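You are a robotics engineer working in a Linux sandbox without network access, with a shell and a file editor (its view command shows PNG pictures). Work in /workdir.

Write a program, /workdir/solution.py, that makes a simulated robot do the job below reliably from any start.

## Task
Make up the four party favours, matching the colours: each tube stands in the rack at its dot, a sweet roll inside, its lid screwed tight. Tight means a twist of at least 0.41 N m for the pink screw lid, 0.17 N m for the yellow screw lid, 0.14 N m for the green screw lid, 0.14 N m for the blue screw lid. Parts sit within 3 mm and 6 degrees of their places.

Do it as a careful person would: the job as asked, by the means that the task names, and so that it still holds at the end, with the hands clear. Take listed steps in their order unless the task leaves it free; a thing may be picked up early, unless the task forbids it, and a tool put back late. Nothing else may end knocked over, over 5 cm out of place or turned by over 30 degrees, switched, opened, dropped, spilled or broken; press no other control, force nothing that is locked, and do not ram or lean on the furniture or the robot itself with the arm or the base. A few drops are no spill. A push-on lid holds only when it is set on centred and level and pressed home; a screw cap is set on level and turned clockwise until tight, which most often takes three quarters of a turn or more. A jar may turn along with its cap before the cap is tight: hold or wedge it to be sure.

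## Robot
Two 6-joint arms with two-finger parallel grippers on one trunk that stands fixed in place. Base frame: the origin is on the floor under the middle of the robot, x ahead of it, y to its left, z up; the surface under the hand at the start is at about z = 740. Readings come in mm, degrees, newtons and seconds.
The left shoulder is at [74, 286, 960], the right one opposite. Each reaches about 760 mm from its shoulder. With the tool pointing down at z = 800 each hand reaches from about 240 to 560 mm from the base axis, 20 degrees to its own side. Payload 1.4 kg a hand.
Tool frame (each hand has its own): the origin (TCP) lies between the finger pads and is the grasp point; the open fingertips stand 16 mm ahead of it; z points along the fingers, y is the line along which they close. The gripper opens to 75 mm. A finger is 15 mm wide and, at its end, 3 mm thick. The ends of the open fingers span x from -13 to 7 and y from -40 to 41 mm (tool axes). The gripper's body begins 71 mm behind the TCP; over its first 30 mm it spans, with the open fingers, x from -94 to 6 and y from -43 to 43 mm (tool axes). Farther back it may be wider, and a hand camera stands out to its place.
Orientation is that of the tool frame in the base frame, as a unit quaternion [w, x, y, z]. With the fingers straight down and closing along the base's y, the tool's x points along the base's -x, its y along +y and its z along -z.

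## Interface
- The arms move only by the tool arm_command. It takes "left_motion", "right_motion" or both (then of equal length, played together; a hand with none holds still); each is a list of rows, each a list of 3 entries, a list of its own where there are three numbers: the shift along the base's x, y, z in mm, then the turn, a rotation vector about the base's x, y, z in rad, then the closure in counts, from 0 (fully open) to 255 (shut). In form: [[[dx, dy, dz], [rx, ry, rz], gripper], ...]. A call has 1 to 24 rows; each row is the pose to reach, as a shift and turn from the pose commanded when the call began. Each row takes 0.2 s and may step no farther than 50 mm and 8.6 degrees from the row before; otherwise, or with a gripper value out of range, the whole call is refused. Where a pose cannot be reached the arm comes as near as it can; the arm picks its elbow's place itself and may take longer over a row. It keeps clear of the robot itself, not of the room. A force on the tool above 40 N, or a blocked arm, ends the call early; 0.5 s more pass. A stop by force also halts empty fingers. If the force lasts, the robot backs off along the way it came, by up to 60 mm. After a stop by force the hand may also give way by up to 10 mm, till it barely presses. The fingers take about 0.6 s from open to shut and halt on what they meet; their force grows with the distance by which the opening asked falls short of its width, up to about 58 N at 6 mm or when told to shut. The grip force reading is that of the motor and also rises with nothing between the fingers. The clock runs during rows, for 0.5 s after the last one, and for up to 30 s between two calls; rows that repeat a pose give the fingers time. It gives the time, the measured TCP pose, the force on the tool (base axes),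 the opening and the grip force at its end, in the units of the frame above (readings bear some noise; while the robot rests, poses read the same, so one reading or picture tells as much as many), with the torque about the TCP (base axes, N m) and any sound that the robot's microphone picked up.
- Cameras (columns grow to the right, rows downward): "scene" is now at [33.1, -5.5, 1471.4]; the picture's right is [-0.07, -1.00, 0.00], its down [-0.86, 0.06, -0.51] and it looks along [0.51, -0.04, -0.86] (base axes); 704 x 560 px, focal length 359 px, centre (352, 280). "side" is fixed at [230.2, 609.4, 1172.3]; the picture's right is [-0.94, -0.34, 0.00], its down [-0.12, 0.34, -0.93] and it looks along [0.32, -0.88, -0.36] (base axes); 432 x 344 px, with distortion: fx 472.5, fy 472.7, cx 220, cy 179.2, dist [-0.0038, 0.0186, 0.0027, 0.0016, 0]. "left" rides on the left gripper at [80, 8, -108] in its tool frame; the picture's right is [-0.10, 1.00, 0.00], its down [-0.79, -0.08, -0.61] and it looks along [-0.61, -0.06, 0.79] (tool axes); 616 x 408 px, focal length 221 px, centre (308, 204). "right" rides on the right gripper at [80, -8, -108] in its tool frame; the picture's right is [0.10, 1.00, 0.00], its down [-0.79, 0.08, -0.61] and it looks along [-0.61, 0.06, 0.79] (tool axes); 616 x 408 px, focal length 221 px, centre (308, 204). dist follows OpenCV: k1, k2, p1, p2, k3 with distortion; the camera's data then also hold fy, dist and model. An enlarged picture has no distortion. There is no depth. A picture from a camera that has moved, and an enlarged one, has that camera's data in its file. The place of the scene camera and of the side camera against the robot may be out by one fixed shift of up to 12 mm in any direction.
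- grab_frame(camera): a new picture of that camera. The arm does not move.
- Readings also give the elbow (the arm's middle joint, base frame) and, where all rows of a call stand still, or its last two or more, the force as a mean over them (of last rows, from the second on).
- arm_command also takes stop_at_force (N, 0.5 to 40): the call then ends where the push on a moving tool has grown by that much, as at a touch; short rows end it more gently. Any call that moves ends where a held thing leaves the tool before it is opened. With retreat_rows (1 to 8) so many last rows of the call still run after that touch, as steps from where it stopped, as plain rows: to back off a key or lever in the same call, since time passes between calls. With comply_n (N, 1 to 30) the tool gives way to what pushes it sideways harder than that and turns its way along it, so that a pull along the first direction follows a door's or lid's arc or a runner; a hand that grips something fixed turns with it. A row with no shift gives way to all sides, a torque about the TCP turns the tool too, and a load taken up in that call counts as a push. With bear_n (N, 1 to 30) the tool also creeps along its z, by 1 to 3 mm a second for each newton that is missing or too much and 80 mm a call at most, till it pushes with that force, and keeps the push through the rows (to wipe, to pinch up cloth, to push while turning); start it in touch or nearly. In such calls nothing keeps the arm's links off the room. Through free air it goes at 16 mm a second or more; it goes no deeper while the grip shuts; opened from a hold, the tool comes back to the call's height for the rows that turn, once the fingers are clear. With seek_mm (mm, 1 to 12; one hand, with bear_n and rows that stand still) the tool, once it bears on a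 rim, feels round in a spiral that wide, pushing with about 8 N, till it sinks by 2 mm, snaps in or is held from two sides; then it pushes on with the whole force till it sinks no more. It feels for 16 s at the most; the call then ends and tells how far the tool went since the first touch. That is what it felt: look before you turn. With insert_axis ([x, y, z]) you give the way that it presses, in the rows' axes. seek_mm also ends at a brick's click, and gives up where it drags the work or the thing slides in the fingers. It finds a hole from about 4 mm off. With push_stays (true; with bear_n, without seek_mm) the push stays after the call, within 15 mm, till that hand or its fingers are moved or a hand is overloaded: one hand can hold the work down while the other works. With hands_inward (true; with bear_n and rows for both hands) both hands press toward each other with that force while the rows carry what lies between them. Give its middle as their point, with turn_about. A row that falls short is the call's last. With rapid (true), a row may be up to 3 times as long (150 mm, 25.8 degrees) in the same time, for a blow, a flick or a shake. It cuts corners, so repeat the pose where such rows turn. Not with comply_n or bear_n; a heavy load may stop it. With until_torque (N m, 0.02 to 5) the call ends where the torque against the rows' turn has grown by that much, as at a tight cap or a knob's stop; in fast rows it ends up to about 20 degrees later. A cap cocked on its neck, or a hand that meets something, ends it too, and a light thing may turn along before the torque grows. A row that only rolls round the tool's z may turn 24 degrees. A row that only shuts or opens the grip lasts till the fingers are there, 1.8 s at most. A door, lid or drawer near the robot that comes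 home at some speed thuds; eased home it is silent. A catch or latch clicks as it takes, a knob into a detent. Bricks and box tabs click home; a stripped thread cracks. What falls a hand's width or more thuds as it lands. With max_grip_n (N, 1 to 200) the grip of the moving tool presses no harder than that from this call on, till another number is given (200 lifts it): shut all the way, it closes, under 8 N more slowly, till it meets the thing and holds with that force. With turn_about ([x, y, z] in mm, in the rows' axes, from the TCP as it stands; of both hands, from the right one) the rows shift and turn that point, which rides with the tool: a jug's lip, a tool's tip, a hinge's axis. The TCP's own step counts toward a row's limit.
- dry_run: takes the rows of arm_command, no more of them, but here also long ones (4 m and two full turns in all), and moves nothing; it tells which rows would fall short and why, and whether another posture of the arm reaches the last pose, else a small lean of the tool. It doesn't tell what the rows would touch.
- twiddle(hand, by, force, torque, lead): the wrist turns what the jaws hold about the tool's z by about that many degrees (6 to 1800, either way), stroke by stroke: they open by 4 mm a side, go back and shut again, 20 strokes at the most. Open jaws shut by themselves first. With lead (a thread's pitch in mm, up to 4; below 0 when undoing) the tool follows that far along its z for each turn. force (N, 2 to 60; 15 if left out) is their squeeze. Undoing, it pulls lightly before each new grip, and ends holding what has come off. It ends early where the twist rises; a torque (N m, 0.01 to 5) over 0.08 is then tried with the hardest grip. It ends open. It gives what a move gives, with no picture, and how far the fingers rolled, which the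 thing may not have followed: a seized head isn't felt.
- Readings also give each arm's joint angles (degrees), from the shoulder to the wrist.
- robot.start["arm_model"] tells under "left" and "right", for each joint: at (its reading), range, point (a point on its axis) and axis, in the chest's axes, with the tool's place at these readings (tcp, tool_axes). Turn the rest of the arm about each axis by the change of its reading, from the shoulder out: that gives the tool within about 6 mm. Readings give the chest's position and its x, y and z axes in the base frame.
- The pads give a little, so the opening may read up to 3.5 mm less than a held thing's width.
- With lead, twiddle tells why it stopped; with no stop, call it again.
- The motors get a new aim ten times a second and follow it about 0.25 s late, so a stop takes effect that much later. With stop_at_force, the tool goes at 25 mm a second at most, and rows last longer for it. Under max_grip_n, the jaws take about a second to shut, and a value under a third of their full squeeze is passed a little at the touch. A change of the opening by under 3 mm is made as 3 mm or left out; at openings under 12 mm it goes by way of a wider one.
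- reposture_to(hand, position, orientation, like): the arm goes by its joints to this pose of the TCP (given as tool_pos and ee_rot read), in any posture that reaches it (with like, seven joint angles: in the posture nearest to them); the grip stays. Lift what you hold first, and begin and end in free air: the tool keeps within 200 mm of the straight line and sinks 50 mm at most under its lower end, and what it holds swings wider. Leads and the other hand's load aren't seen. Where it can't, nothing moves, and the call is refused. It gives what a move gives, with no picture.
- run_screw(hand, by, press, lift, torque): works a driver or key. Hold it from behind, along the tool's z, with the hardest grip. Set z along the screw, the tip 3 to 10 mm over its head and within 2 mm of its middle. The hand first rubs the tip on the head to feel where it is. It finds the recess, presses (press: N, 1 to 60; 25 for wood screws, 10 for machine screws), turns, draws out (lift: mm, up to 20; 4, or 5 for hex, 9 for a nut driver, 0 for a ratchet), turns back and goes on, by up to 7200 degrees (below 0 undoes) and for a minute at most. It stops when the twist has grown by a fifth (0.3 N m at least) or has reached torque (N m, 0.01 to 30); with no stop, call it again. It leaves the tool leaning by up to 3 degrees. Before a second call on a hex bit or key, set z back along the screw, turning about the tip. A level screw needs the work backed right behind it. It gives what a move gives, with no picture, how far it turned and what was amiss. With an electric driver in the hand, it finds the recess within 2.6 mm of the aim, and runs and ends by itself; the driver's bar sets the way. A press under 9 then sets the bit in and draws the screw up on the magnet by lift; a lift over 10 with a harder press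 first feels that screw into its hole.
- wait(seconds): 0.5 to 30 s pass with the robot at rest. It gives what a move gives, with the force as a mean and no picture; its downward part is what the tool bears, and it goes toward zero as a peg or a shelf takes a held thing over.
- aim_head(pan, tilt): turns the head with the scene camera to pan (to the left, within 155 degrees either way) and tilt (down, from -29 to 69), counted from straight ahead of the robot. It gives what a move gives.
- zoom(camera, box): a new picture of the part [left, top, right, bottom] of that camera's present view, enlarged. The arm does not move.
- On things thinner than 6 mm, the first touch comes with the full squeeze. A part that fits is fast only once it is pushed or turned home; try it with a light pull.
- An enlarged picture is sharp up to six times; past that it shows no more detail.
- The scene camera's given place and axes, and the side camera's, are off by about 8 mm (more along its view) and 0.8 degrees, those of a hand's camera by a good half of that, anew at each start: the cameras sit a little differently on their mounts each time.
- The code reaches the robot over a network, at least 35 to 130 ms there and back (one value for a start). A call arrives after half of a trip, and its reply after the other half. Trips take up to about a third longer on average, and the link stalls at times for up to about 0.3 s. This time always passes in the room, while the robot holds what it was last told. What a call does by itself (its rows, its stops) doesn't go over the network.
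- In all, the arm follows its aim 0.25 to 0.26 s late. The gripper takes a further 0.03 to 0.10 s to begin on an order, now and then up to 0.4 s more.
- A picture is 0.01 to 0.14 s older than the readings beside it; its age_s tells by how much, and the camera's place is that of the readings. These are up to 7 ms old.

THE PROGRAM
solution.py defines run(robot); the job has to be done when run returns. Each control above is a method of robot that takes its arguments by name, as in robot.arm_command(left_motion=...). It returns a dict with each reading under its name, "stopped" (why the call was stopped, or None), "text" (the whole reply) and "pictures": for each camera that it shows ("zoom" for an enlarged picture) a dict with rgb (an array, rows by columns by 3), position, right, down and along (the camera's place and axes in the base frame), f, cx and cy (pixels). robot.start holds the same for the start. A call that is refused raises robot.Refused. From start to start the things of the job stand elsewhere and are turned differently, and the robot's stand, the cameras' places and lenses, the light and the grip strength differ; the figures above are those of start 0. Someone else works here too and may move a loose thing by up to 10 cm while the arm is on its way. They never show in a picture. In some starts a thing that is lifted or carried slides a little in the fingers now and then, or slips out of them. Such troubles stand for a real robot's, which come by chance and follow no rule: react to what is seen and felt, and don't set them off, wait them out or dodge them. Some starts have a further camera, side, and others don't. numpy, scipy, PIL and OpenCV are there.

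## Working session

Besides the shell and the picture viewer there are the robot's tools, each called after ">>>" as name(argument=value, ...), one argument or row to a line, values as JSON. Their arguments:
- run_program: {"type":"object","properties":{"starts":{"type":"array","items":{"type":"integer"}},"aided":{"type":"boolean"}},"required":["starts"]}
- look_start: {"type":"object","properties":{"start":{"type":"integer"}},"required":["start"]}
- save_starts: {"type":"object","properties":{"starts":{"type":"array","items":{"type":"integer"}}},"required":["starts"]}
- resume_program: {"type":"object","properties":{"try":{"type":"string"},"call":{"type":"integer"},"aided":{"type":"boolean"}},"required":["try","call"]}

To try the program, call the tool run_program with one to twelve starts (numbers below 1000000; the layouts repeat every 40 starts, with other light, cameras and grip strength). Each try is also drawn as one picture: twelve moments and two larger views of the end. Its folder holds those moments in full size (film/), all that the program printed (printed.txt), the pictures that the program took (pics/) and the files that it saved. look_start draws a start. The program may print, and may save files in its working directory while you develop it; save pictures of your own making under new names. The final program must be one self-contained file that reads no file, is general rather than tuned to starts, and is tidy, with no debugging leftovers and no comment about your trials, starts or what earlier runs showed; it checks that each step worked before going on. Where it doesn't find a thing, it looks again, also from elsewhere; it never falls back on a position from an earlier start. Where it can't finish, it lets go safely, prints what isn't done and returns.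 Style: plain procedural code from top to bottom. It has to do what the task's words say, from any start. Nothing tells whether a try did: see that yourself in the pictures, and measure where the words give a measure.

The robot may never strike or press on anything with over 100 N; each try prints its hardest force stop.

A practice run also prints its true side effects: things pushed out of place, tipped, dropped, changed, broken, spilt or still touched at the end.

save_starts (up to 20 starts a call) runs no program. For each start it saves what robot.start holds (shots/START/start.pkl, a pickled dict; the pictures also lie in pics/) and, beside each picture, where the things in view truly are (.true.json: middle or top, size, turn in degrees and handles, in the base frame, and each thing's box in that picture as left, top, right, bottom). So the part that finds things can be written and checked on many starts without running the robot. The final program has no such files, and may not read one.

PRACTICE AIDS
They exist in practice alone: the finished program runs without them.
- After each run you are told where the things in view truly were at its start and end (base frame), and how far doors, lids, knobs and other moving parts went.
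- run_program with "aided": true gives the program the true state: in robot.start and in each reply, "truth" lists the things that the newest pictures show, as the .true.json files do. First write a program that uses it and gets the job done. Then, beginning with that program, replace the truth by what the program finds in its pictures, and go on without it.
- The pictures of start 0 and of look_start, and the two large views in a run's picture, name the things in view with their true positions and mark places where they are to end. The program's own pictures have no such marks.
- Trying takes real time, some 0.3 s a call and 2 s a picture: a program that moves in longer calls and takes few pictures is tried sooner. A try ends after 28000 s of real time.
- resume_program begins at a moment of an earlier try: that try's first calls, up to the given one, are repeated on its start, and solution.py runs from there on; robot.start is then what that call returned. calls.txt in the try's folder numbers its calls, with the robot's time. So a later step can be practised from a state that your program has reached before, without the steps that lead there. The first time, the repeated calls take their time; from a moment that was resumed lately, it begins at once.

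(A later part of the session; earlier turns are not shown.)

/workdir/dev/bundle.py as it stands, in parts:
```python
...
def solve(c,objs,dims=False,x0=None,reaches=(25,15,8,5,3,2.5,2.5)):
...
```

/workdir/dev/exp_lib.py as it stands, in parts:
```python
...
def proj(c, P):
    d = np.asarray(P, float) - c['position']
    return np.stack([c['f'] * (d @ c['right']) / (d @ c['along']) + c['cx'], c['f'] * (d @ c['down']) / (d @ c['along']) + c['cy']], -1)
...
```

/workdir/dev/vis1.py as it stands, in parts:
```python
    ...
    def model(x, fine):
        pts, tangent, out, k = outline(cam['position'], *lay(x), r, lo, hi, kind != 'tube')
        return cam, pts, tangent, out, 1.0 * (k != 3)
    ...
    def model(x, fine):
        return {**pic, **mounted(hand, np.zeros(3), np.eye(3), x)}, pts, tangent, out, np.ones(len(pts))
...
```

```bash
mkdir -p /workdir/src && cd /workdir && cat > src/p1_model.py <<'E'
"""Make up four party favours.

Each tube is filled and closed on the table, tightened in the air between the two hands and then
stood in the rack. The scene camera maps the table; the hand cameras guide every grasp and placing.
Lengths are in mm, angles in degrees. A thing is a dict: kind, colour, foot (middle of its
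underside) and frame (its axes as columns, z along the thing).
"""
import itertools
import math

import cv2
import numpy as np
from scipy.optimize import linear_sum_assignment
from scipy.spatial.transform import Rotation

# ---------------------------------------------------------------- the job and its parts

COLOURS = ('pink', 'yellow', 'green', 'blue')
TIGHT = {'pink': 0.41, 'yellow': 0.17, 'green': 0.14, 'blue': 0.14}
TABLE = 740.0
UP = np.array([0.0, 0.0, 1.0])

# Coloured cylinders: radius, lower end, upper end, and whether the ends are closed.
BAND = (17.2, 46.0, 64.0, False)
LID = (20.3, 0.0, 17.6, True)
ROLL = (10.5, 0.5, 75.0, True)
TUBE_FLOOR = 4.0
LID_SEAT = 76.0
LID_REST = 80.0
# Radius and height of the whole thing, and the height and force at which it is gripped.
BULK = {'lid': (20.5, 18), 'roll': (10.5, 76), 'tube': (17, 90), 'filled': (17, 90), 'capped': (20.5, 96)}
GRIP = {'lid': (11, 30), 'roll': (69, 15), 'tube': (70, 30), 'filled': (70, 30), 'capped': (87, 40)}
RACK_HALF = np.array([135.0, 36.0])
RACK_TOP = 34.0
HOLES = (-99.0, -33.0, 33.0, 99.0)
HOLE_RADIUS = 18.0
HOLE_FLOOR = 8.0
DOT_OFFSET = -28.0
DOT_RADIUS = 7.0
# Middle and half width of each colour's hue, and its least saturation.
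HUES = {'pink': (332, 26, 0.17), 'yellow': (52, 13, 0.42), 'green': (130, 30, 0.22), 'blue': (224, 22, 0.30),
        'brown': (20, 19, 0.25)}

# ---------------------------------------------------------------- geometry of the robot

SIDE = {'left': 1, 'right': -1}
JOINT_LOW = np.array([-148, -88, 2, -88, 2, -118.0])
JOINT_HIGH = np.array([173, 118, 175, 88, 178, 118.0])
DOWN = np.diag([-1.0, 1.0, -1.0])
PINCH = np.array([0.0, 0.0, 8.0])


def unit(v):
    return np.asarray(v, float) / np.linalg.norm(v)


def turn(axis, angle):
    return Rotation.from_rotvec(unit(axis) * math.radians(angle)).as_matrix()


def onto(a, b):
    """The least rotation that lays the unit vector a onto b."""
    axis = np.cross(a, b)
    return turn(axis + [1e-12, 0, 0], math.degrees(math.atan2(np.linalg.norm(axis), a @ b)))


def angle_between(a, b):
    return math.degrees(math.atan2(np.linalg.norm(np.cross(a, b)), a @ b))


def heading(v):
    return math.degrees(math.atan2(v[1], v[0]))


def attitude(yaw, tilt):
    """Tool axes with the fingers leaning from straight down by tilt, towards yaw."""
    return turn(UP, yaw) @ turn([0, 1, 0], -tilt) @ DOWN


def shoulder(hand):
    return np.array([60.0, 300.0 * SIDE[hand], 960.0])


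def joints(hand, p, R):
    """The six joint angles for a tool pose, or None beyond the arm's length."""
    wrist = p - R @ [44, 0, 166.4] - shoulder(hand)
    azimuth = math.atan2(wrist[1], wrist[0])
    c, s = math.cos(azimuth), math.sin(azimuth)
    M = np.array([[c, s, 0], [-s, c, 0], [0, 0, 1]]) @ R
    pitch = math.atan2(-M[2, 2], M[0, 2])
    swing = math.asin(min(max(M[1, 2], -1), 1))
    roll = math.atan2(M[1, 0], M[1, 1])
    out = math.hypot(wrist[0], wrist[1]) - 20 - 74 * math.cos(pitch)
    high = wrist[2] + 74 * math.sin(pitch)
    span, upper, fore = math.hypot(out, high), 264.0, math.hypot(245, 60)
    if not 100 < span < upper + fore:
        return None
    lift = math.pi / 2 - math.atan2(high, out) - math.acos((upper ** 2 + span ** 2 - fore ** 2) / (2 * upper * span))
    elbow = math.pi - math.acos((upper ** 2 + fore ** 2 - span ** 2) / (2 * upper * fore)) + math.atan2(60, 245)
    side = SIDE[hand]
    return np.degrees([-side * azimuth, lift, elbow, pitch - lift - elbow + math.pi / 2,
                       math.pi / 2 + side * swing, -side * roll])


def reachable(hand, p, R, spare=0.0):
    """Whether the arm reaches the pose with spare mm of reach, and as much of its joints, left over."""
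    outward = unit((p - shoulder(hand)) * [1, 1, 0])
    for q in (joints(hand, p, R), joints(hand, p + spare * outward, R)):
        if q is None or (q < JOINT_LOW + spare / 6).any() or (q > JOINT_HIGH - spare / 6).any():
            return False
    return True
E
cat > src/p2_vision.py <<'E'


# ---------------------------------------------------------------- finding things in a picture

def thing_at(kind, colour, foot, frame=np.eye(3)):
    return {'kind': kind, 'colour': colour, 'foot': np.asarray(foot, float), 'frame': frame, 'lid': LID_SEAT}


def point_on(thing, height):
    return thing['foot'] + height * thing['frame'][:, 2]


def cylinders(thing):
    """The coloured cylinders of a thing; the first gives its place."""
    inside = (ROLL[0], ROLL[1] + TUBE_FLOOR, ROLL[2] + TUBE_FLOOR, True)
    lid = (LID[0], thing['lid'], thing['lid'] + LID[2], True)
    return {'lid': [LID], 'roll': [ROLL], 'tube': [BAND], 'filled': [BAND, inside],
            'capped': [BAND, lid, inside]}[thing['kind']]


def middle(thing):
    return point_on(thing, RACK_TOP if thing['kind'] == 'rack' else sum(cylinders(thing)[0][1:3]) / 2)


def project(cam, points):
    d = np.asarray(points, float) - cam['position']
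    depth = np.maximum(d @ cam['along'], 1.0)
    return np.stack([cam['f'] * (d @ cam['right']) / depth + cam['cx'] - 0.5,
                     cam['f'] * (d @ cam['down']) / depth + cam['cy'] - 0.5], -1)


def ray(cam, pixel):
    return (cam['along'] + cam['right'] * (pixel[0] + 0.5 - cam['cx']) / cam['f']
            + cam['down'] * (pixel[1] + 0.5 - cam['cy']) / cam['f'])


def on_level(cam, direction, z):
    return cam['position'] + direction * (z - cam['position'][2]) / direction[2]


def pixels_per_mm(cam, point):
    return cam['f'] / max((point - cam['position']) @ cam['along'], 30.0)


def develop(cam):
    """The picture with its white set right, and how strongly each pixel shows each colour."""
    rgb = cam['rgb'].astype(np.float32)
    low, high = rgb.min(2), rgb.max(2)
    pale = high - low <= max(0.25, np.percentile((high - low) / (high + 1), 10)) * high
    pale &= low >= np.percentile(low[pale], 70)
    image = cv2.GaussianBlur(rgb * (200 / np.maximum(np.median(rgb[pale], 0), 1)), (0, 0), 0.8)
    h, s, v = cv2.split(cv2.cvtColor(image / 200, cv2.COLOR_RGB2HSV))
    cam = {**cam, 'image': image, 'saturation': s, 'value': v}
    for colour, (hue, span, least) in HUES.items():
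        cam[colour] = (np.clip((span - np.abs((h - hue + 180) % 360 - 180)) / 4, 0, 1)
                       * np.clip((s - least) / 0.1 + 0.5, 0, 1))
        cam[colour] *= np.clip((0.72 - v) / 0.1 if colour == 'brown' else (v - 0.12) / 0.08, 0, 1)
    return cam


def sample(image, pixels):
    pixels = np.asarray(pixels, np.float32)
    return cv2.remap(image, pixels[..., 0], pixels[..., 1], cv2.INTER_LINEAR, borderMode=cv2.BORDER_REPLICATE)


def cylinder_edges(eye, foot, axis, cylinder, n=28):
    """Points on a cylinder's visible edges, with each edge's direction and outward side."""
    radius, low, high, closed = cylinder
    height = (eye - foot) @ axis
    towards = unit(eye - foot - height * axis + 1e-6)
    limit = math.acos(min(radius / max((eye - foot) @ towards, 1e-6), 1.0))
    rows = []
    for level, sign in ((low, -1), (high, 1)):
        if closed and (height - level) * sign > 0:
            rows += [(a, level, 0, 0) for a in np.linspace(limit, 2 * math.pi - limit, n + 2)[1:-1]]
        else:
            rows += [(a, level, sign, 0) for a in np.linspace(-limit, limit, n + 2)[1:-1]]
    for side in (-1, 1):
        levels = np.linspace(low, high, 2 + (n // 4 if high - low < 30 else n * 2 // 3))[1:-1]
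        rows += [(side * limit, level, 0, 1) for level in levels]
    angle, level, sign, straight = np.array(rows).T[:, :, None]
    radial = np.cos(angle) * towards + np.sin(angle) * np.cross(axis, towards)
    return (foot + radius * radial + level * axis, np.where(straight, axis, np.cross(axis, radial)),
            np.where(sign, sign * axis, radial))


def rack_edges(eye, rack, fine):
    """The same for the rack: its outline, and for a fine fit the rims of its holes and dots."""
    eye = (eye - rack['foot']) @ rack['frame']
    rows = []
    for k, sign in itertools.product((0, 1), (-1, 1)):
        out, along = sign * np.eye(3)[k], np.eye(3)[1 - k]
        facing = eye @ out > RACK_HALF[k]
        if not (fine and facing):
            for t in np.arange(3 - RACK_HALF[1 - k], RACK_HALF[1 - k], 6):
                rows.append((out * RACK_HALF[k] + t * along + (not facing) * RACK_TOP * UP, along, -UP if facing else out))
    if fine:
        for x, (y, radius, n) in itertools.product(HOLES, ((0, HOLE_RADIUS, 40), (DOT_OFFSET, DOT_RADIUS, 16))):
            for a in np.arange(n) * 2 * math.pi / n:
                radial = np.array([math.cos(a), math.sin(a), 0])
                rows.append(([x, y, RACK_TOP] + radius * radial, [-radial[1], radial[0], 0], -radial))
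    points, along, out = np.array(rows).transpose(1, 0, 2) @ rack['frame'].T
    return points + rack['foot'], along, out


def thing_edges(eye, thing, fine):
    if thing['kind'] == 'rack':
        return rack_edges(eye, thing, fine)
    parts = cylinders(thing)[:2 if thing['kind'] == 'capped' else 1]
    edges = [cylinder_edges(eye, thing['foot'], thing['frame'][:, 2], part) for part in parts]
    return [np.vstack(column) for column in zip(*edges)]


def silhouette(cam, thing):
    """Polygons that cover the thing's coloured parts in the picture."""
    if thing['kind'] == 'rack':
        corners = np.array(list(itertools.product((-1, 1), (-1, 1), (0, 1)))) * [*RACK_HALF, RACK_TOP]
        return [cv2.convexHull(project(cam, thing['foot'] + corners @ thing['frame'].T).astype(np.float32))[:, 0]]
    polygons = []
    for part in cylinders(thing):
        u = project(cam, cylinder_edges(cam['position'], thing['foot'], thing['frame'][:, 2], part, 12)[0])
        polygons.append(cv2.convexHull(u.astype(np.float32))[:, 0] if part[3] else np.vstack([u[:12], u[23:11:-1]]))
    return polygons


def paint(shape, polygons):
    canvas = np.zeros(shape, np.uint8)
    for polygon in polygons:
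        cv2.fillPoly(canvas, [np.round(polygon * 8).astype(np.int32)], 1, shift=3)
    return canvas


def spot(cam, thing, within, mask=None):
    """Slide the thing's silhouette over its colour; returns the thing where it matches best, and the match."""
    mask = cam[thing['colour']] if mask is None else mask
    scale = pixels_per_mm(cam, middle(thing))
    shrink = min(1.0, (0.4 if thing['kind'] == 'rack' else 1.0) / scale)
    polygons = [polygon * shrink for polygon in silhouette(cam, thing)]
    rim, far = max(2, int(4 * scale * shrink)), int(within * scale * shrink) + 1
    corner = np.floor(np.vstack(polygons).min(0)) - rim - 1
    w, h = np.minimum(np.vstack(polygons).max(0) - corner + rim + 2, 900).astype(int)
    inside = paint((h, w), [polygon - corner for polygon in polygons])
    ring = cv2.dilate(inside, np.ones((2 * rim + 1, 2 * rim + 1), np.uint8)) - inside
    template = (inside / (inside.sum() + 1) - ring / (ring.sum() + 1)).astype(np.float32)
    warp = np.array([[shrink, 0, far - corner[0]], [0, shrink, far - corner[1]]])
    window = cv2.warpAffine(cv2.blur(mask, (int(1 / shrink),) * 2), warp, (w + 2 * far, h + 2 * far))
    _, match, _, at = cv2.minMaxLoc(cv2.matchTemplate(window, template, cv2.TM_CCORR))
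    step = (np.array(at) - far) / shrink / scale
    return {**thing, 'foot': thing['foot'] + step[0] * cam['right'] + step[1] * cam['down']}, match


def edge_offsets(image, pixels, normals, reach):
    """How far along each normal the strongest edge lies, and its strength; of a mask, only where it ends."""
    t = np.arange(-reach - 1, reach + 1.01, 0.5)
    profile = sample(image, pixels[:, None] + t[None, :, None] * normals[:, None])
    fall = profile[:, :-2] - profile[:, 2:]
    slope = np.linalg.norm(fall, axis=2) / 40 if image.ndim == 3 else np.maximum(fall, 0) * 3
    t = t[1:-1]
    k = np.clip((slope * np.exp(-0.5 * (t / reach) ** 2)).argmax(1), 1, len(t) - 2)
    before, peak, after = (slope[np.arange(len(k)), k + j] for j in (-1, 0, 1))
    offset = t[k] + 0.5 * np.clip(0.5 * (before - after) / np.minimum(before - 2 * peak + after, -1e-6), -1, 1)
    return offset, np.where(np.abs(offset) < reach - 0.3, np.minimum(peak, 1), 0)


def fit_edges(cam, mask, model, prior, reaches):
    """Parameters that lay a model's edges on the picture's, and the share of edges then found.

    The model gives a view and edges for its parameters; it is led in on the mask, then set on the picture."""
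    x = np.zeros(len(prior))
    size = np.array(mask.shape[::-1])
    for reach, fine in [(r, False) for r in reaches] + [(3, True), (2.5, True), (2, True), (2, True)]:
        view, points, along, out = model(x, fine)
        pixels = project(view, points)
        normals = (project(view, points + 0.1 * along) - pixels)[:, ::-1] * [1, -1]
        normals /= np.linalg.norm(normals, axis=1, keepdims=True) + 1e-9
        normals *= np.where(((project(view, points + 0.1 * out) - pixels) * normals).sum(1) < 0, -1, 1)[:, None]
        offset, weight = edge_offsets(cam['image'] if fine else mask, pixels, normals, reach)
        in_view = ((pixels > 2) & (pixels < size - 3)).all(1)
        weight = weight * in_view * (sample(mask, [pixels - 2.5 * normals])[0] > 0.4 if fine else 1)
        J = np.zeros((len(pixels), len(x)))
        for j, nudge in enumerate(1e-3 * np.eye(len(x))):
            moved = project(*model(x + nudge, fine)[:2])
            if len(moved) == len(pixels):
                J[:, j] = ((moved - pixels) * normals).sum(1) / 1e-3
        step = np.zeros(len(x))
        for share in (0.6, 0.3, 0.15):
            w = weight ** 2 / (max(reach * share, 0.35) ** 2 + (offset - J @ step) ** 2)
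            step = np.linalg.solve(J.T @ (w[:, None] * J) + np.diag(prior ** -2.0), J.T @ (w * offset) - x / prior ** 2)
        x = x + step
    found = (weight > 0.15) & (np.abs(offset - J @ step) < 0.9)
    return x, found.sum() / max(in_view.sum(), 40)


def fit(cam, thing, lean=4.0, level=False):
    """The thing set exactly on its edges, and the fit's quality; with level, it keeps its height."""
    pivot = middle(thing)

    def moved(x):
        spin = Rotation.from_rotvec(thing['frame'] @ np.radians(x[3:6])).as_matrix()
        return {**thing, 'foot': pivot + x[:3] + spin @ (thing['foot'] - pivot), 'frame': spin @ thing['frame'],
                'lid': thing['lid'] + x[6]}

    prior = np.array([20, 20, 0.01 if level else 20, lean, lean, 5.0, 4.0])
    reach = max(4.0, (6 if thing['kind'] == 'rack' else 3) * pixels_per_mm(cam, pivot))
    x, quality = fit_edges(cam, cam[thing['colour']], lambda x, fine: (cam, *thing_edges(cam['position'], moved(x), fine)),
                           prior, (reach, reach, reach * 0.6 + 1, 4))
    return moved(x), quality


def mounted(hand, p, R, mount):
    """Place and axes of a hand's camera, given how it sits off its nominal place."""
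    side = SIDE[hand]
    axes = np.array([[-0.0973 * side, 0.9953, 0], [-0.7870, -0.0770 * side, -0.6121], [-0.6092, -0.0594 * side, 0.7908]])
    right, down, along = axes @ (R @ Rotation.from_rotvec(np.radians(mount[3:])).as_matrix()).T
    return {'position': p + R @ ([80, 7.75 * side, -108] + mount[:3]), 'right': right, 'down': down, 'along': along}


def fit_mount(hand, cam, gap):
    """How a hand's camera sits on its mount, from the edges of the open fingers, and the fit's quality."""
    lines = [([8, 0, 14.2], [-6.5, 0, 14.9], 5, -1), ([-6.5, 0, 14.9], [-33, 0, -22], 14, -1),
             ([7, 1.4, 16], [7, 6.4, -11], 12, 1), ([7, 6.5, -13], [7, 12, -26], 6, 1)]
    rows = []
    for side, (start, end, n, outer) in itertools.product((-1, 1), lines):
        start, end = (np.array([start, end]) + [0, gap / 2, 0]) * [1, side, 1]
        rows += [(start + t * (end - start), unit(end - start), [0, side * outer, 0]) for t in np.linspace(0, 1, n + 2)[1:-1]]
    edges = np.array(rows).transpose(1, 0, 2)
    dark = np.clip((0.4 - cam['value']) / 0.12, 0, 1)
    return fit_edges(cam, dark, lambda x, fine: ({**cam, **mounted(hand, np.zeros(3), np.eye(3), x)}, *edges),
                     np.array([5, 5, 6, 0.1, 0.1, 0.1]), (50, 50, 30, 20, 10, 5))
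E
cat > src/p3_map.py <<'E'


# ---------------------------------------------------------------- mapping the table

AREA = np.array([[150.0, -480.0], [790.0, 420.0]])
CELL = 3.0


def blobs(cam, mask, least):
    """Directions of the patches of a mask that lie on the table and cover at least so many square mm."""
    count, _, stats, centres = cv2.connectedComponentsWithStats(cv2.dilate((mask > 0.5).astype(np.uint8), np.ones((3, 3))))
    found = []
    for k in range(1, count):
        point = on_level(cam, ray(cam, centres[k]), TABLE + 30)
        scale = pixels_per_mm(cam, point)
        if (point[:2] > AREA[0]).all() and (point[:2] < AREA[1]).all() and stats[k, 4] > least * scale ** 2:
            found.append((ray(cam, centres[k]), max(stats[k, 2:4]) / scale / 2))
    return found


def best_match(cam, mask, poses, least):
    """Try a thing in several poses on every patch of its colour; returns the best of them and its match."""
    best, best_score = None, 0.0
    for (direction, size), thing in itertools.product(blobs(cam, mask, least), poses):
        z = middle(thing)[2]
        seen, score = spot(cam, {**thing, 'foot': thing['foot'] + on_level(cam, direction, z) - middle(thing)}, min(size, 70), mask)
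        if score > best_score:
            slide = on_level(cam, middle(seen) - cam['position'], z) - middle(seen)
            best, best_score = {**seen, 'foot': seen['foot'] + slide}, score
    return best, best_score


def find_rack(cam, known):
    """The rack, with the colour of the dot at each hole; a rack seen before keeps its way round."""
    poses = [thing_at('rack', 'brown', [0, 0, TABLE], turn(UP, yaw)) for yaw in range(0, 180, 6)]
    rack, match = best_match(cam, cam['brown'], poses, 6000)
    if match < 0.45:
        return known
    ways = [{**rack, 'frame': rack['frame'] @ turn(UP, yaw)} for yaw in (0, 180)]
    if known:
        rack = max(ways, key=lambda way: way['frame'][:, 0] @ known['frame'][:, 0])
        return {**fit(cam, rack, 0.01, True)[0], 'dots': known['dots']}
    readings = []
    for way in ways:
        rack = fit(cam, way, 0.01, True)[0]
        pixels = project(cam, rack['foot'] + np.array([[x, DOT_OFFSET, RACK_TOP] for x in HOLES]) @ rack['frame'].T)
        shown = np.array([sample(cv2.blur(cam[colour], (3, 3)), [pixels])[0] for colour in COLOURS])
        colours, holes = linear_sum_assignment(-shown)
        readings.append((shown[colours, holes].sum(), {**rack, 'dots': {c: HOLES[k] for c, k in zip(COLOURS, holes)}}))
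    dots, rack = max(readings, key=lambda reading: reading[0])
    return rack if dots > 2.3 else None


def find_parts(cam, colour, kinds):
    """Where the parts of one colour stand; the clearest is found first and then left out of the picture."""
    mask, found = cam[colour].copy(), {}
    for _ in kinds:
        tries = [best_match(cam, mask, [thing_at(kind, colour, [0, 0, TABLE])], 60) for kind in kinds if kind not in found]
        thing, match = max(tries, key=lambda t: t[1] - 0.2 * bool(t[0] and t[0]['kind'] == 'tube'))
        if match > 0.3:
            found[thing['kind']], quality = fit(cam, thing, 0.01, True)
            found[thing['kind']]['score'] = (round(match, 2), round(quality, 2))
            mask *= 1 - cv2.dilate(paint(mask.shape, silhouette(cam, found[thing['kind']])), np.ones((5, 5)))
    return found
E
cat > dev/tsurvey.py <<'E'
import sys, pickle, glob, time
for f in ('p1_model','p2_vision','p3_map'): exec(open(f'/workdir/src/{f}.py').read())
np.set_printoptions(precision=1, suppress=True, linewidth=200)
def mosaic(tiles):
    a, b = tiles
    shift = a['cx'] - b['cx']; h, w = a['rgb'].shape[:2]
    rgb = cv2.warpAffine(b['rgb'], np.array([[1, 0, shift], [0, 1, 0.0]]), (int(w + shift), h))
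    rgb[:, :w] = a['rgb']
    return develop({**{k: np.array(v, float) for k, v in a.items() if k != 'rgb'}, 'rgb': rgb})
def load(d):
    L = pickle.load(open(d + '/log.pkl', 'rb'))
    tiles = [r for t, r in L if t == 'tile']
    T = {t['name']: t for r in tiles for t in r['truth']}
    return mosaic([r['pictures']['zoom'] for r in tiles]), T
if __name__ == '__main__':
  for d in sorted(glob.glob('/workdir/runs/012_start*')):
    cam, T = load(d); t0 = time.time()
    rack = find_rack(cam, None); t = T['brown favour rack']
    print(d[-7:], 'rack', rack['foot'][:2] - t['centre'][:2], round(heading(rack['frame'][:, 0]) - t['yaw'], 1), rack['dots'], round(time.time() - t0, 1))
    for colour in COLOURS:
        F = find_parts(cam, colour, ('lid', 'roll', 'tube'))
        print('   ', colour, *[(k, F[k]['foot'][:2] - T[f'{colour} {n}']['centre'][:2], F[k]['score']) if k in F else k + ' MISSING' for k, n in (('lid', 'screw lid'), ('roll', 'sweet roll'), ('tube', 'banded tube'))])
    print('   ', round(time.time() - t0, 1))
E
python3 dev/tsurvey.py 2>&1 | sed 's/array//g; s/np.float64//g'
```

```text
start10 rack [-7.6  8.1] -0.1 {'pink': -99.0, 'yellow': -33.0, 'green': 33.0, 'blue': 99.0} 0.4
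    pink ('lid', ([-7.5,  7.6]), (0.93, (0.87))) ('roll', ([-7.4,  7.8]), (0.93, (1.0))) ('tube', ([-8. ,  7.4]), (0.83, (0.54)))
    yellow ('lid', ([-8.3,  8.3]), (0.93, (0.94))) ('roll', ([-7.6,  6.9]), (0.87, (0.96))) ('tube', ([-8.4,  8.3]), (0.62, (0.59)))
    green ('lid', ([-7.3,  6.5]), (0.92, (0.93))) ('roll', ([-6.9,  7. ]), (0.87, (0.89))) ('tube', ([-8.5,  9.9]), (0.76, (0.71)))
    blue ('lid', ([-8.3,  7.2]), (0.91, (0.96))) ('roll', ([-7.2,  6.6]), (0.83, (0.85))) ('tube', ([-7.5,  9. ]), (0.73, (0.69)))
    1.1
start13 rack [  2.6 -20.2] -0.3 {'pink': -99.0, 'yellow': -33.0, 'green': 33.0, 'blue': 99.0} 0.3
    pink ('lid', ([  1. , -19.9]), (0.94, (0.9))) ('roll', ([  0.6, -20.6]), (0.94, (1.0))) ('tube', ([  2.8, -18.4]), (0.86, (0.71)))
    yellow ('lid', ([  2.2, -18.5]), (0.88, (0.83))) ('roll', ([  1.8, -19. ]), (0.87, (0.99))) ('tube', ([  4.6, -17.7]), (0.78, (0.74)))
    green ('lid', ([  2. , -18.2]), (0.94, (0.99))) ('roll', ([  0.5, -20.4]), (0.88, (0.98))) ('tube', ([  3.8, -17.5]), (0.8, (0.73)))
    blue ('lid', ([  1.3, -18.3]), (0.95, (0.97))) ('roll', ([  0.9, -19.6]), (0.89, (1.0))) ('tube', ([  3.8, -18.3]), (0.81, (0.74)))
    1.0
start18 rack [-1.2 -6.2] 0.4 {'pink': -99.0, 'yellow': -33.0, 'green': 33.0, 'blue': 99.0} 0.2
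    pink ('lid', ([ 0.9, -7.4]), (0.95, (0.84))) ('roll', ([ 0.8, -6. ]), (0.9, (0.91))) ('tube', ([-0.1, -8.2]), (0.74, (0.59)))
    yellow ('lid', ([ 0.4, -7.6]), (0.91, (0.96))) ('roll', ([ 1.6, -7.8]), (0.81, (1.0))) ('tube', ([-2.2, -7.9]), (0.77, (0.71)))
    green ('lid', ([ 0.7, -7.2]), (0.9, (0.94))) ('roll', ([ 0.7, -6.9]), (0.85, (1.0))) ('tube', ([-2.5, -8.7]), (0.82, (0.73)))
    blue ('lid', ([ 0.4, -8.2]), (0.91, (0.96))) ('roll', ([ 1. , -6.1]), (0.85, (1.0))) ('tube', ([-1.2, -8.3]), (0.76, (0.66)))
    0.9
_start2 rack [-1.  32.1] -0.4 {'pink': -99.0, 'yellow': -33.0, 'green': 33.0, 'blue': 99.0} 0.3
    pink ('lid', ([-0.5, 31.2]), (0.94, (0.91))) ('roll', ([ 0.6, 29.8]), (0.92, (0.99))) ('tube', ([-1.3, 29.1]), (0.85, (0.7)))
    yellow ('lid', ([-0.5, 31. ]), (0.66, (0.77))) ('roll', ([ 0.7, 29.2]), (0.83, (0.96))) ('tube', ([-1.4, 32.5]), (0.85, (0.77)))
    green ('lid', ([-0.3, 29.3]), (0.94, (1.0))) ('roll', ([-0.9, 29.8]), (0.84, (0.93))) ('tube', ([-2. , 30.2]), (0.8, (0.71)))
    blue ('lid', ([-1.6, 30.3]), (0.94, (0.97))) ('roll', ([ 0.3, 28.5]), (0.84, (0.98))) ('tube', ([-1.1, 30.3]), (0.81, (0.74)))
    0.9
start24 rack [-19.8   4.1] -1.0 {'pink': -99.0, 'yellow': -33.0, 'green': 33.0, 'blue': 99.0} 0.4
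    pink ('lid', ([-16.6,   1.4]), (0.93, (0.8))) ('roll', ([-16.3,   3.5]), (0.92, (0.91))) ('tube', ([-12.9,  -3.5]), (0.78, (0.56)))
    yellow ('lid', ([-16.2,  -1.6]), (0.91, (0.94))) ('roll', ([-14.9,   2. ]), (0.84, (0.99))) ('tube', ([-20.1,  -3.9]), (0.83, (0.7)))
    green ('lid', ([-13. ,  -1.6]), (0.9, (0.94))) ('roll', ([-13.9,  -0. ]), (0.87, (0.99))) ('tube', ([-12.7,  -4.6]), (0.72, (0.56)))
    blue ('lid', ([-15.5,  -2.6]), (0.94, (0.99))) ('roll', ([-13.1,   1.3]), (0.87, (0.99))) ('tube', ([-17.9,  -3.4]), (0.8, (0.71)))
    1.0
start27 rack [-14.7  -5.2] 0.6 {'pink': -99.0, 'yellow': -33.0, 'green': 33.0, 'blue': 99.0} 0.4
    pink ('lid', ([-14.4,  -6.4]), (0.94, (0.89))) ('roll', ([-11.9,  -6.9]), (0.92, (1.0))) ('tube', ([-16.3,  -6.9]), (0.83, (0.67)))
    yellow ('lid', ([-14.8,  -6.5]), (0.95, (0.99))) ('roll', ([-13.6,  -7.9]), (0.84, (0.97))) ('tube', ([-16.1,  -5.3]), (0.69, (0.69)))
    green ('lid', ([-13.9,  -6.8]), (0.93, (0.97))) ('roll', ([-13.2,  -7.2]), (0.83, (0.95))) ('tube', ([-16.4,  -6.9]), (0.66, (0.63)))
    blue ('lid', ([-14.9,  -6.9]), (0.94, (1.0))) ('roll', ([-12.7,  -6.9]), (0.84, (0.99))) ('tube', ([-15.5,  -5.9]), (0.76, (0.69)))
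    0.9
start35 rack [-24.7   3.6] -0.3 {'pink': -99.0, 'yellow': -33.0, 'green': 33.0, 'blue': 99.0} 0.3
    pink ('lid', ([-20.3,  -1. ]), (0.92, (0.44))) ('roll', ([-23.1,   3.5]), (0.87, (0.7))) ('tube', ([-18.6,  -8. ]), (0.72, (0.46)))
    yellow ('lid', ([-19.6,  -4.3]), (0.85, (0.5))) ('roll', ([-17.3,   3.3]), (0.78, (0.62))) ('tube', ([-27.1,  -9.9]), (0.64, (0.59)))
    green ('lid', ([-16. ,  -0.6]), (0.87, (0.66))) ('roll', ([-19.9,   2.6]), (0.75, (0.58))) ('tube', ([ 193.2, -237.1]), (0.4, (0.17)))
    blue ('lid', ([-17.5,  -1.7]), (0.86, (0.66))) ('roll', ([-23.8,   3.3]), (0.76, (0.52))) ('tube', ([-23.3,  -6.1]), (0.66, (0.6)))
    1.1
_start6 rack [ -8. -14.] 0.5 {'pink': -99.0, 'yellow': -33.0, 'green': 33.0, 'blue': 99.0} 0.4
    pink ('lid', ([ -7.7, -14.7]), (0.92, (0.91))) ('roll', ([ -5.7, -15.9]), (0.92, (0.95))) ('tube', ([ -8.5, -12.4]), (0.82, (0.7)))
    yellow ('lid', ([ -8.4, -13.7]), (0.94, (0.97))) ('roll', ([ -7.5, -15.7]), (0.85, (0.92))) ('tube', ([ -9.9, -12.2]), (0.74, (0.67)))
    green ('lid', ([ -7. , -16.3]), (0.93, (0.93))) ('roll', ([ -7.9, -13.7]), (0.83, (0.89))) ('tube', ([ -9.7, -12.5]), (0.68, (0.63)))
    blue ('lid', ([ -8.3, -15.1]), (0.94, (0.94))) ('roll', ([ -5.1, -17. ]), (0.83, (0.88))) ('tube', ([ -9.1, -12.9]), (0.74, (0.73)))
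    1.4
```

```bash
cd /workdir && cat > dev/t2.py <<'E'
exec(open('/workdir/dev/tsurvey.py').read().split("if __name__")[0])
outs=[]
for s,c,n in ((35,'green','banded tube'),(35,'pink','banded tube'),(24,'green','banded tube'),(35,'pink','screw lid')):
    cam,T=load('/workdir/runs/012_start%d'%s)
    u=project(cam,np.array(T[c+' '+n]['centre'])+[-18,-5,0]).astype(int)
    sl=np.s_[u[1]-45:u[1]+45,u[0]-45:u[0]+45]
    a=cv2.resize(cam['rgb'][sl][:,:,::-1],None,fx=4,fy=4,interpolation=cv2.INTER_NEAREST)
    b=cv2.resize((cam[c][sl]*255).astype(np.uint8),None,fx=4,fy=4,interpolation=cv2.INTER_NEAREST)
    outs.append(np.vstack([a,np.dstack([b]*3)])); print(cam['f'],cam['rgb'].shape)
cv2.imwrite('/workdir/dev/m.png',np.hstack(outs))
E
python3 dev/t2.py
```

```text
848.8 (560, 966, 3)
848.8 (560, 966, 3)
847.9 (560, 965, 3)
848.8 (560, 966, 3)
```

View /workdir/dev/m.png

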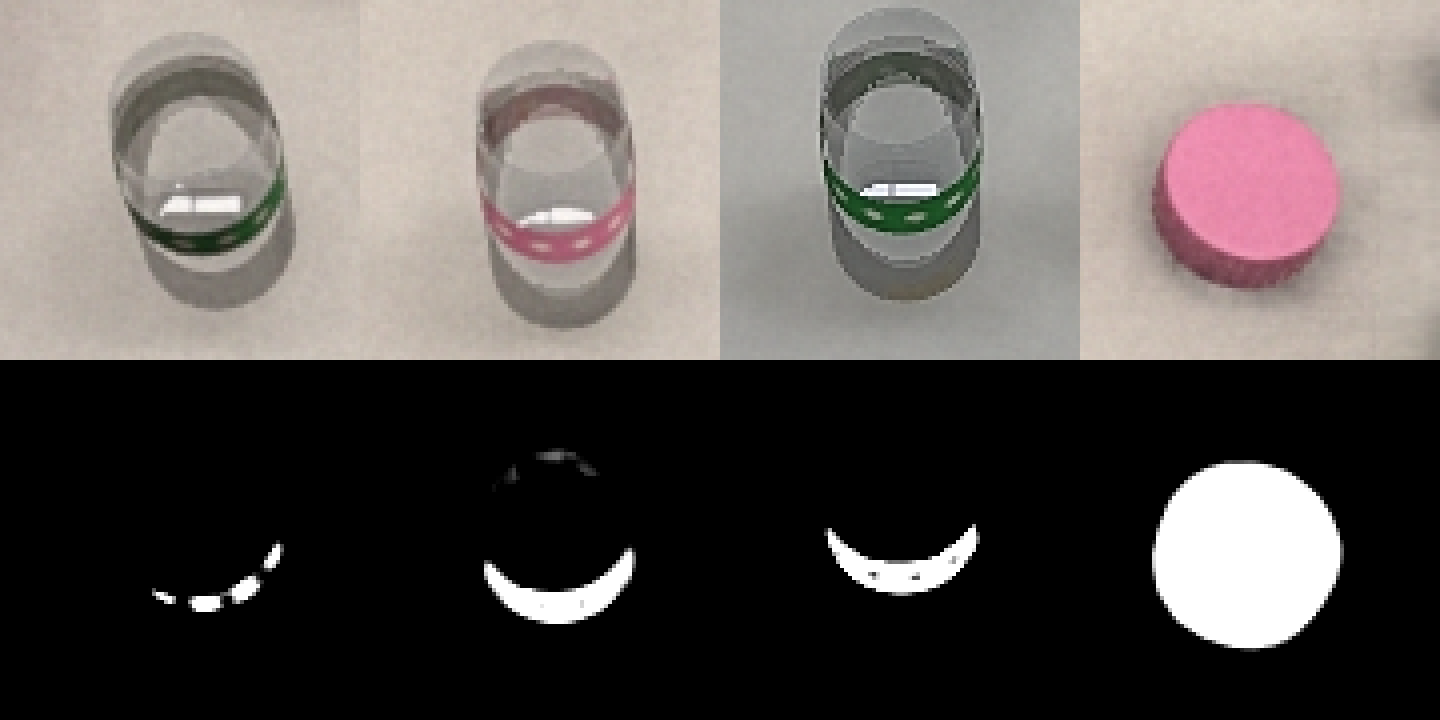

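```bash
cd /workdir && sed -i "s/'green': (130, 30, 0.22)/'green': (128, 36, 0.17)/" src/p1_model.py && sed -i "s/cv2.dilate((mask > 0.5).astype(np.uint8), np.ones((3, 3)))/cv2.dilate((mask > 0.4).astype(np.uint8), np.ones((5, 5)))/" src/p3_map.py && cat >> src/p3_map.py <<'E'


def cells(points):
    """Column and row of points on the maps of the table."""
    return (np.asarray(points)[..., :2] - AREA[0]) / CELL


def map_table(cam, things):
    """Two maps in mm: the distance to anything foreign on the table, and to that or the table's edge."""
    x, y = np.meshgrid(*(np.arange(low, high, CELL) for low, high in AREA.T))
    pixels = project(cam, np.stack([x, y, np.full_like(x, TABLE)], -1))
    known = np.zeros(cam['value'].shape, np.uint8)
    for thing in things:
        outline = np.vstack(silhouette(cam, thing if thing['kind'] in ('rack', 'lid', 'roll') else {**thing, 'kind': 'capped'})
                            + ([] if thing['kind'] == 'rack' else silhouette(cam, {**thing, 'kind': 'lid'})))
        known |= paint(known.shape, [cv2.convexHull(outline.astype(np.float32))[:, 0]])
    margin = 2 * int(7 * pixels_per_mm(cam, np.array([450, 0, TABLE]))) + 1
    bare = np.maximum((cam['saturation'] < 0.18) & (cam['value'] > 0.55), cv2.dilate(known, np.ones((margin, margin))))
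    bare = cv2.remap(bare, *pixels.astype(np.float32).transpose(2, 0, 1), cv2.INTER_NEAREST)
    bare = cv2.morphologyEx(cv2.medianBlur(bare, 3), cv2.MORPH_OPEN, np.ones((3, 3)))
    outline = max(cv2.findContours(bare, cv2.RETR_EXTERNAL, cv2.CHAIN_APPROX_SIMPLE)[0], key=cv2.contourArea)
    top = cv2.fillConvexPoly(np.zeros_like(bare), cv2.convexHull(outline), 1)
    foreign = cv2.erode(top, np.ones((5, 5))) & (1 - bare)
    return [CELL * cv2.distanceTransform(free, cv2.DIST_L2, 5) for free in (1 - foreign, top & bare)]
E
python3 dev/tsurvey.py 2>&1 | sed 's/array//g; s/np.float64//g' | grep -E "green|start"; cat > dev/t2.py <<'E'
exec(open('/workdir/dev/tsurvey.py').read().split("if __name__")[0])
outs=[]
for d in sorted(glob.glob('/workdir/runs/012_start*')):
    cam,T=load(d)
    things=[find_rack(cam,None)]+[t for c in COLOURS for t in find_parts(cam,c,('lid','roll','tube')).values()]
    a,b=map_table(cam,things)
    im=np.dstack([np.clip(b*5,0,255),np.clip(b*5,0,255)*(b>35),(a==0)*255]).astype(np.uint8)
    for t in things: cv2.circle(im,tuple(cells(t['foot']).astype(int).tolist()),5,(0,0,0),-1)
    cv2.circle(im,tuple(cells([60,-300]).astype(int).tolist()),int(440/3),(0,255,0),1)
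    outs.append(cv2.resize(im.transpose(1,0,2)[::-1,::-1],None,fx=1.4,fy=1.4))
cv2.imwrite('/workdir/dev/m.png',np.vstack([np.hstack(outs[:4]),np.hstack(outs[4:])]))
E
python3 dev/t2.py
```

```text
start10 rack [-7.6  8.1] -0.1 {'pink': -99.0, 'yellow': -33.0, 'green': 33.0, 'blue': 99.0} 0.4
    green ('lid', ([-7.3,  6.4]), (0.93, (0.93))) ('roll', ([-6.9,  7. ]), (0.92, (0.91))) ('tube', ([-8.5,  9.9]), (0.82, (0.7)))
start13 rack [  2.6 -20.2] -0.3 {'pink': -99.0, 'yellow': -33.0, 'green': 33.0, 'blue': 99.0} 0.3
    green ('lid', ([  2. , -18.2]), (0.94, (0.99))) ('roll', ([  0.5, -20.4]), (0.91, (0.98))) ('tube', ([  3.8, -17.5]), (0.86, (0.74)))
start18 rack [-1.1 -6.2] 0.4 {'pink': -99.0, 'yellow': -33.0, 'green': 33.0, 'blue': 99.0} 0.3
    green ('lid', ([ 0.7, -7.2]), (0.93, (0.99))) ('roll', ([ 0.7, -6.9]), (0.89, (1.0))) ('tube', ([-2.5, -8.7]), (0.85, (0.77)))
_start2 rack [-1.  32.1] -0.4 {'pink': -99.0, 'yellow': -33.0, 'green': 33.0, 'blue': 99.0} 0.3
    green ('lid', ([-0.3, 29.3]), (0.95, (1.0))) ('roll', ([-0.9, 29.8]), (0.88, (0.93))) ('tube', ([-2. , 30.3]), (0.86, (0.76)))
start24 rack [-19.8   4.1] -1.0 {'pink': -99.0, 'yellow': -33.0, 'green': 33.0, 'blue': 99.0} 0.4
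    green ('lid', ([-13. ,  -1.6]), (0.93, (1.0))) ('roll', ([-13.9,  -0. ]), (0.92, (0.99))) ('tube', ([-12.7,  -4.6]), (0.83, (0.57)))
start27 rack [-14.7  -5.1] 0.6 {'pink': -99.0, 'yellow': -33.0, 'green': 33.0, 'blue': 99.0} 0.4
    green ('lid', ([-13.9,  -6.8]), (0.94, (0.97))) ('roll', ([-13.2,  -7.2]), (0.87, (1.0))) ('tube', ([-16.4,  -6.9]), (0.77, (0.67)))
start35 rack [-24.8   3.6] -0.4 {'pink': -99.0, 'yellow': -33.0, 'green': 33.0, 'blue': 99.0} 0.4
    green ('lid', ([-15.9,  -0.7]), (0.9, (0.67))) ('roll', ([-19.8,   2.3]), (0.83, (0.67))) ('tube', ([ 193.1, -236.5]), (0.43, (0.17)))
_start6 rack [ -8. -14.] 0.5 {'pink': -99.0, 'yellow': -33.0, 'green': 33.0, 'blue': 99.0} 0.4
    green ('lid', ([ -7. , -16.3]), (0.94, (0.96))) ('roll', ([ -7.9, -13.7]), (0.9, (0.95))) ('tube', ([ -9.7, -12.5]), (0.78, (0.69)))
```

View /workdir/dev/m.png

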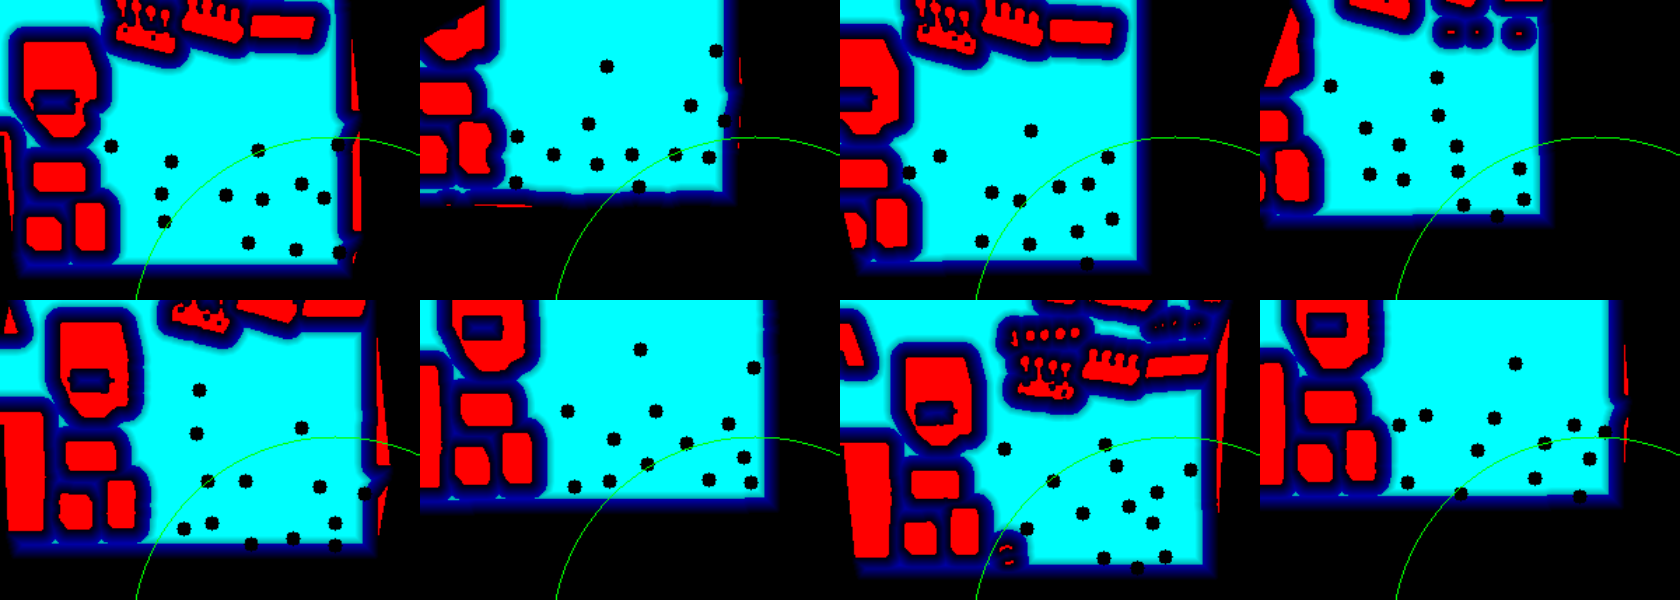

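```bash
cd /workdir && cat > dev/t2.py <<'E'
exec(open('/workdir/dev/tsurvey.py').read().split("if __name__")[0])
np.set_printoptions(precision=2)
cam,T=load('/workdir/runs/012_start35')
u=project(cam,np.array(T['green banded tube']['centre'])+[-18,-5,0]).astype(int)
hsv=cv2.cvtColor(cam['image']/200,cv2.COLOR_RGB2HSV)
for k in range(3): print(hsv[u[1]+9:u[1]+20,u[0]-8:u[0]+16:2,k])
print(cam['rgb'][u[1]+13:u[1]+17,u[0]+3],cam['rgb'][u[1]+40,u[0]+30])
t=thing_at('tube','green',np.array(T['green banded tube']['centre'])+[-18,-5,-45])
print(spot(cam,t,20)[1])
E
python3 dev/t2.py
```

```text
[[187.56 199.8  213.92 211.4  213.89 216.6  221.1  212.79 206.04 215.64 197.65 161.61]
 [148.08 187.22 209.94 205.85 219.07 222.12 213.41 215.4  195.77 204.65 175.23 138.44]
 [113.13 147.62 184.3  200.08 222.77 211.67 202.91 200.83 183.25 170.7  143.29 128.11]
 [100.47 118.6  132.99 158.46 197.51 178.38 179.42 168.86 156.01 126.62 124.07 124.68]
 [ 97.37 111.72 115.59 113.31 128.76 140.33 142.73 139.33 131.13 106.28 114.84 121.51]
 [115.16 114.11 115.04 104.24  98.67 114.2  125.37 127.55 124.34 107.85 110.04 117.4 ]
 [160.73 131.01 113.2  102.93  93.53 109.21 121.79 125.54 124.93 109.19 100.94 115.27]
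 [178.75 160.73 115.46  96.69  87.81 109.52 117.73 124.35 123.69 104.28  92.36 125.63]
 [175.21 193.77 149.03  99.25  84.36 105.77 113.2  123.87 119.06 100.93 101.27 164.51]
 [210.16 225.03 191.21 156.05 105.2  124.61 123.6  136.27 131.98 132.54 159.54 204.  ]
 [198.62 215.69 201.71 202.92 180.1  189.54 174.98 172.89 187.16 194.4  201.89 208.76]]
[[0.04 0.05 0.05 0.04 0.04 0.04 0.05 0.05 0.04 0.05 0.06 0.09]
 [0.06 0.05 0.04 0.04 0.03 0.04 0.04 0.04 0.05 0.05 0.06 0.17]
 [0.11 0.08 0.04 0.04 0.03 0.04 0.05 0.04 0.05 0.05 0.12 0.31]
 [0.17 0.17 0.09 0.04 0.04 0.04 0.06 0.06 0.08 0.1  0.22 0.41]
 [0.15 0.28 0.23 0.11 0.06 0.09 0.13 0.15 0.18 0.2  0.22 0.38]
 [0.06 0.23 0.33 0.24 0.14 0.19 0.29 0.35 0.34 0.2  0.16 0.33]
 [0.04 0.1  0.24 0.24 0.13 0.23 0.39 0.47 0.4  0.19 0.16 0.24]
 [0.02 0.05 0.1  0.2  0.13 0.19 0.37 0.46 0.38 0.21 0.16 0.1 ]
 [0.01 0.03 0.04 0.08 0.12 0.16 0.27 0.31 0.24 0.13 0.07 0.04]
 [0.01 0.02 0.03 0.03 0.04 0.05 0.09 0.12 0.08 0.04 0.03 0.04]
 [0.01 0.02 0.02 0.03 0.03 0.03 0.03 0.04 0.03 0.03 0.04 0.04]]
[[0.68 0.74 0.74 0.71 0.7  0.7  0.7  0.69 0.68 0.69 0.66 0.63]
 [0.5  0.65 0.69 0.69 0.69 0.69 0.68 0.67 0.66 0.65 0.58 0.48]
 [0.34 0.48 0.61 0.68 0.71 0.7  0.69 0.67 0.64 0.57 0.45 0.35]
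 [0.28 0.31 0.42 0.56 0.64 0.64 0.61 0.59 0.51 0.4  0.32 0.31]
 [0.31 0.23 0.25 0.36 0.43 0.45 0.42 0.39 0.32 0.29 0.33 0.33]
 [0.45 0.27 0.21 0.26 0.3  0.3  0.27 0.24 0.23 0.31 0.39 0.33]
 [0.61 0.44 0.25 0.26 0.31 0.29 0.23 0.21 0.23 0.33 0.35 0.34]
 [0.65 0.66 0.4  0.28 0.31 0.31 0.23 0.21 0.22 0.28 0.32 0.48]
 [0.62 0.73 0.64 0.44 0.32 0.3  0.25 0.24 0.26 0.34 0.48 0.7 ]
 [0.61 0.66 0.75 0.7  0.53 0.46 0.42 0.42 0.46 0.57 0.72 0.82]
 [0.63 0.61 0.7  0.82 0.78 0.74 0.69 0.69 0.74 0.78 0.84 0.86]]
[[77 82 71]
 [29 41 24]
 [34 48 29]
 [51 62 45]] [199 191 180]
0.3931761384010315
```

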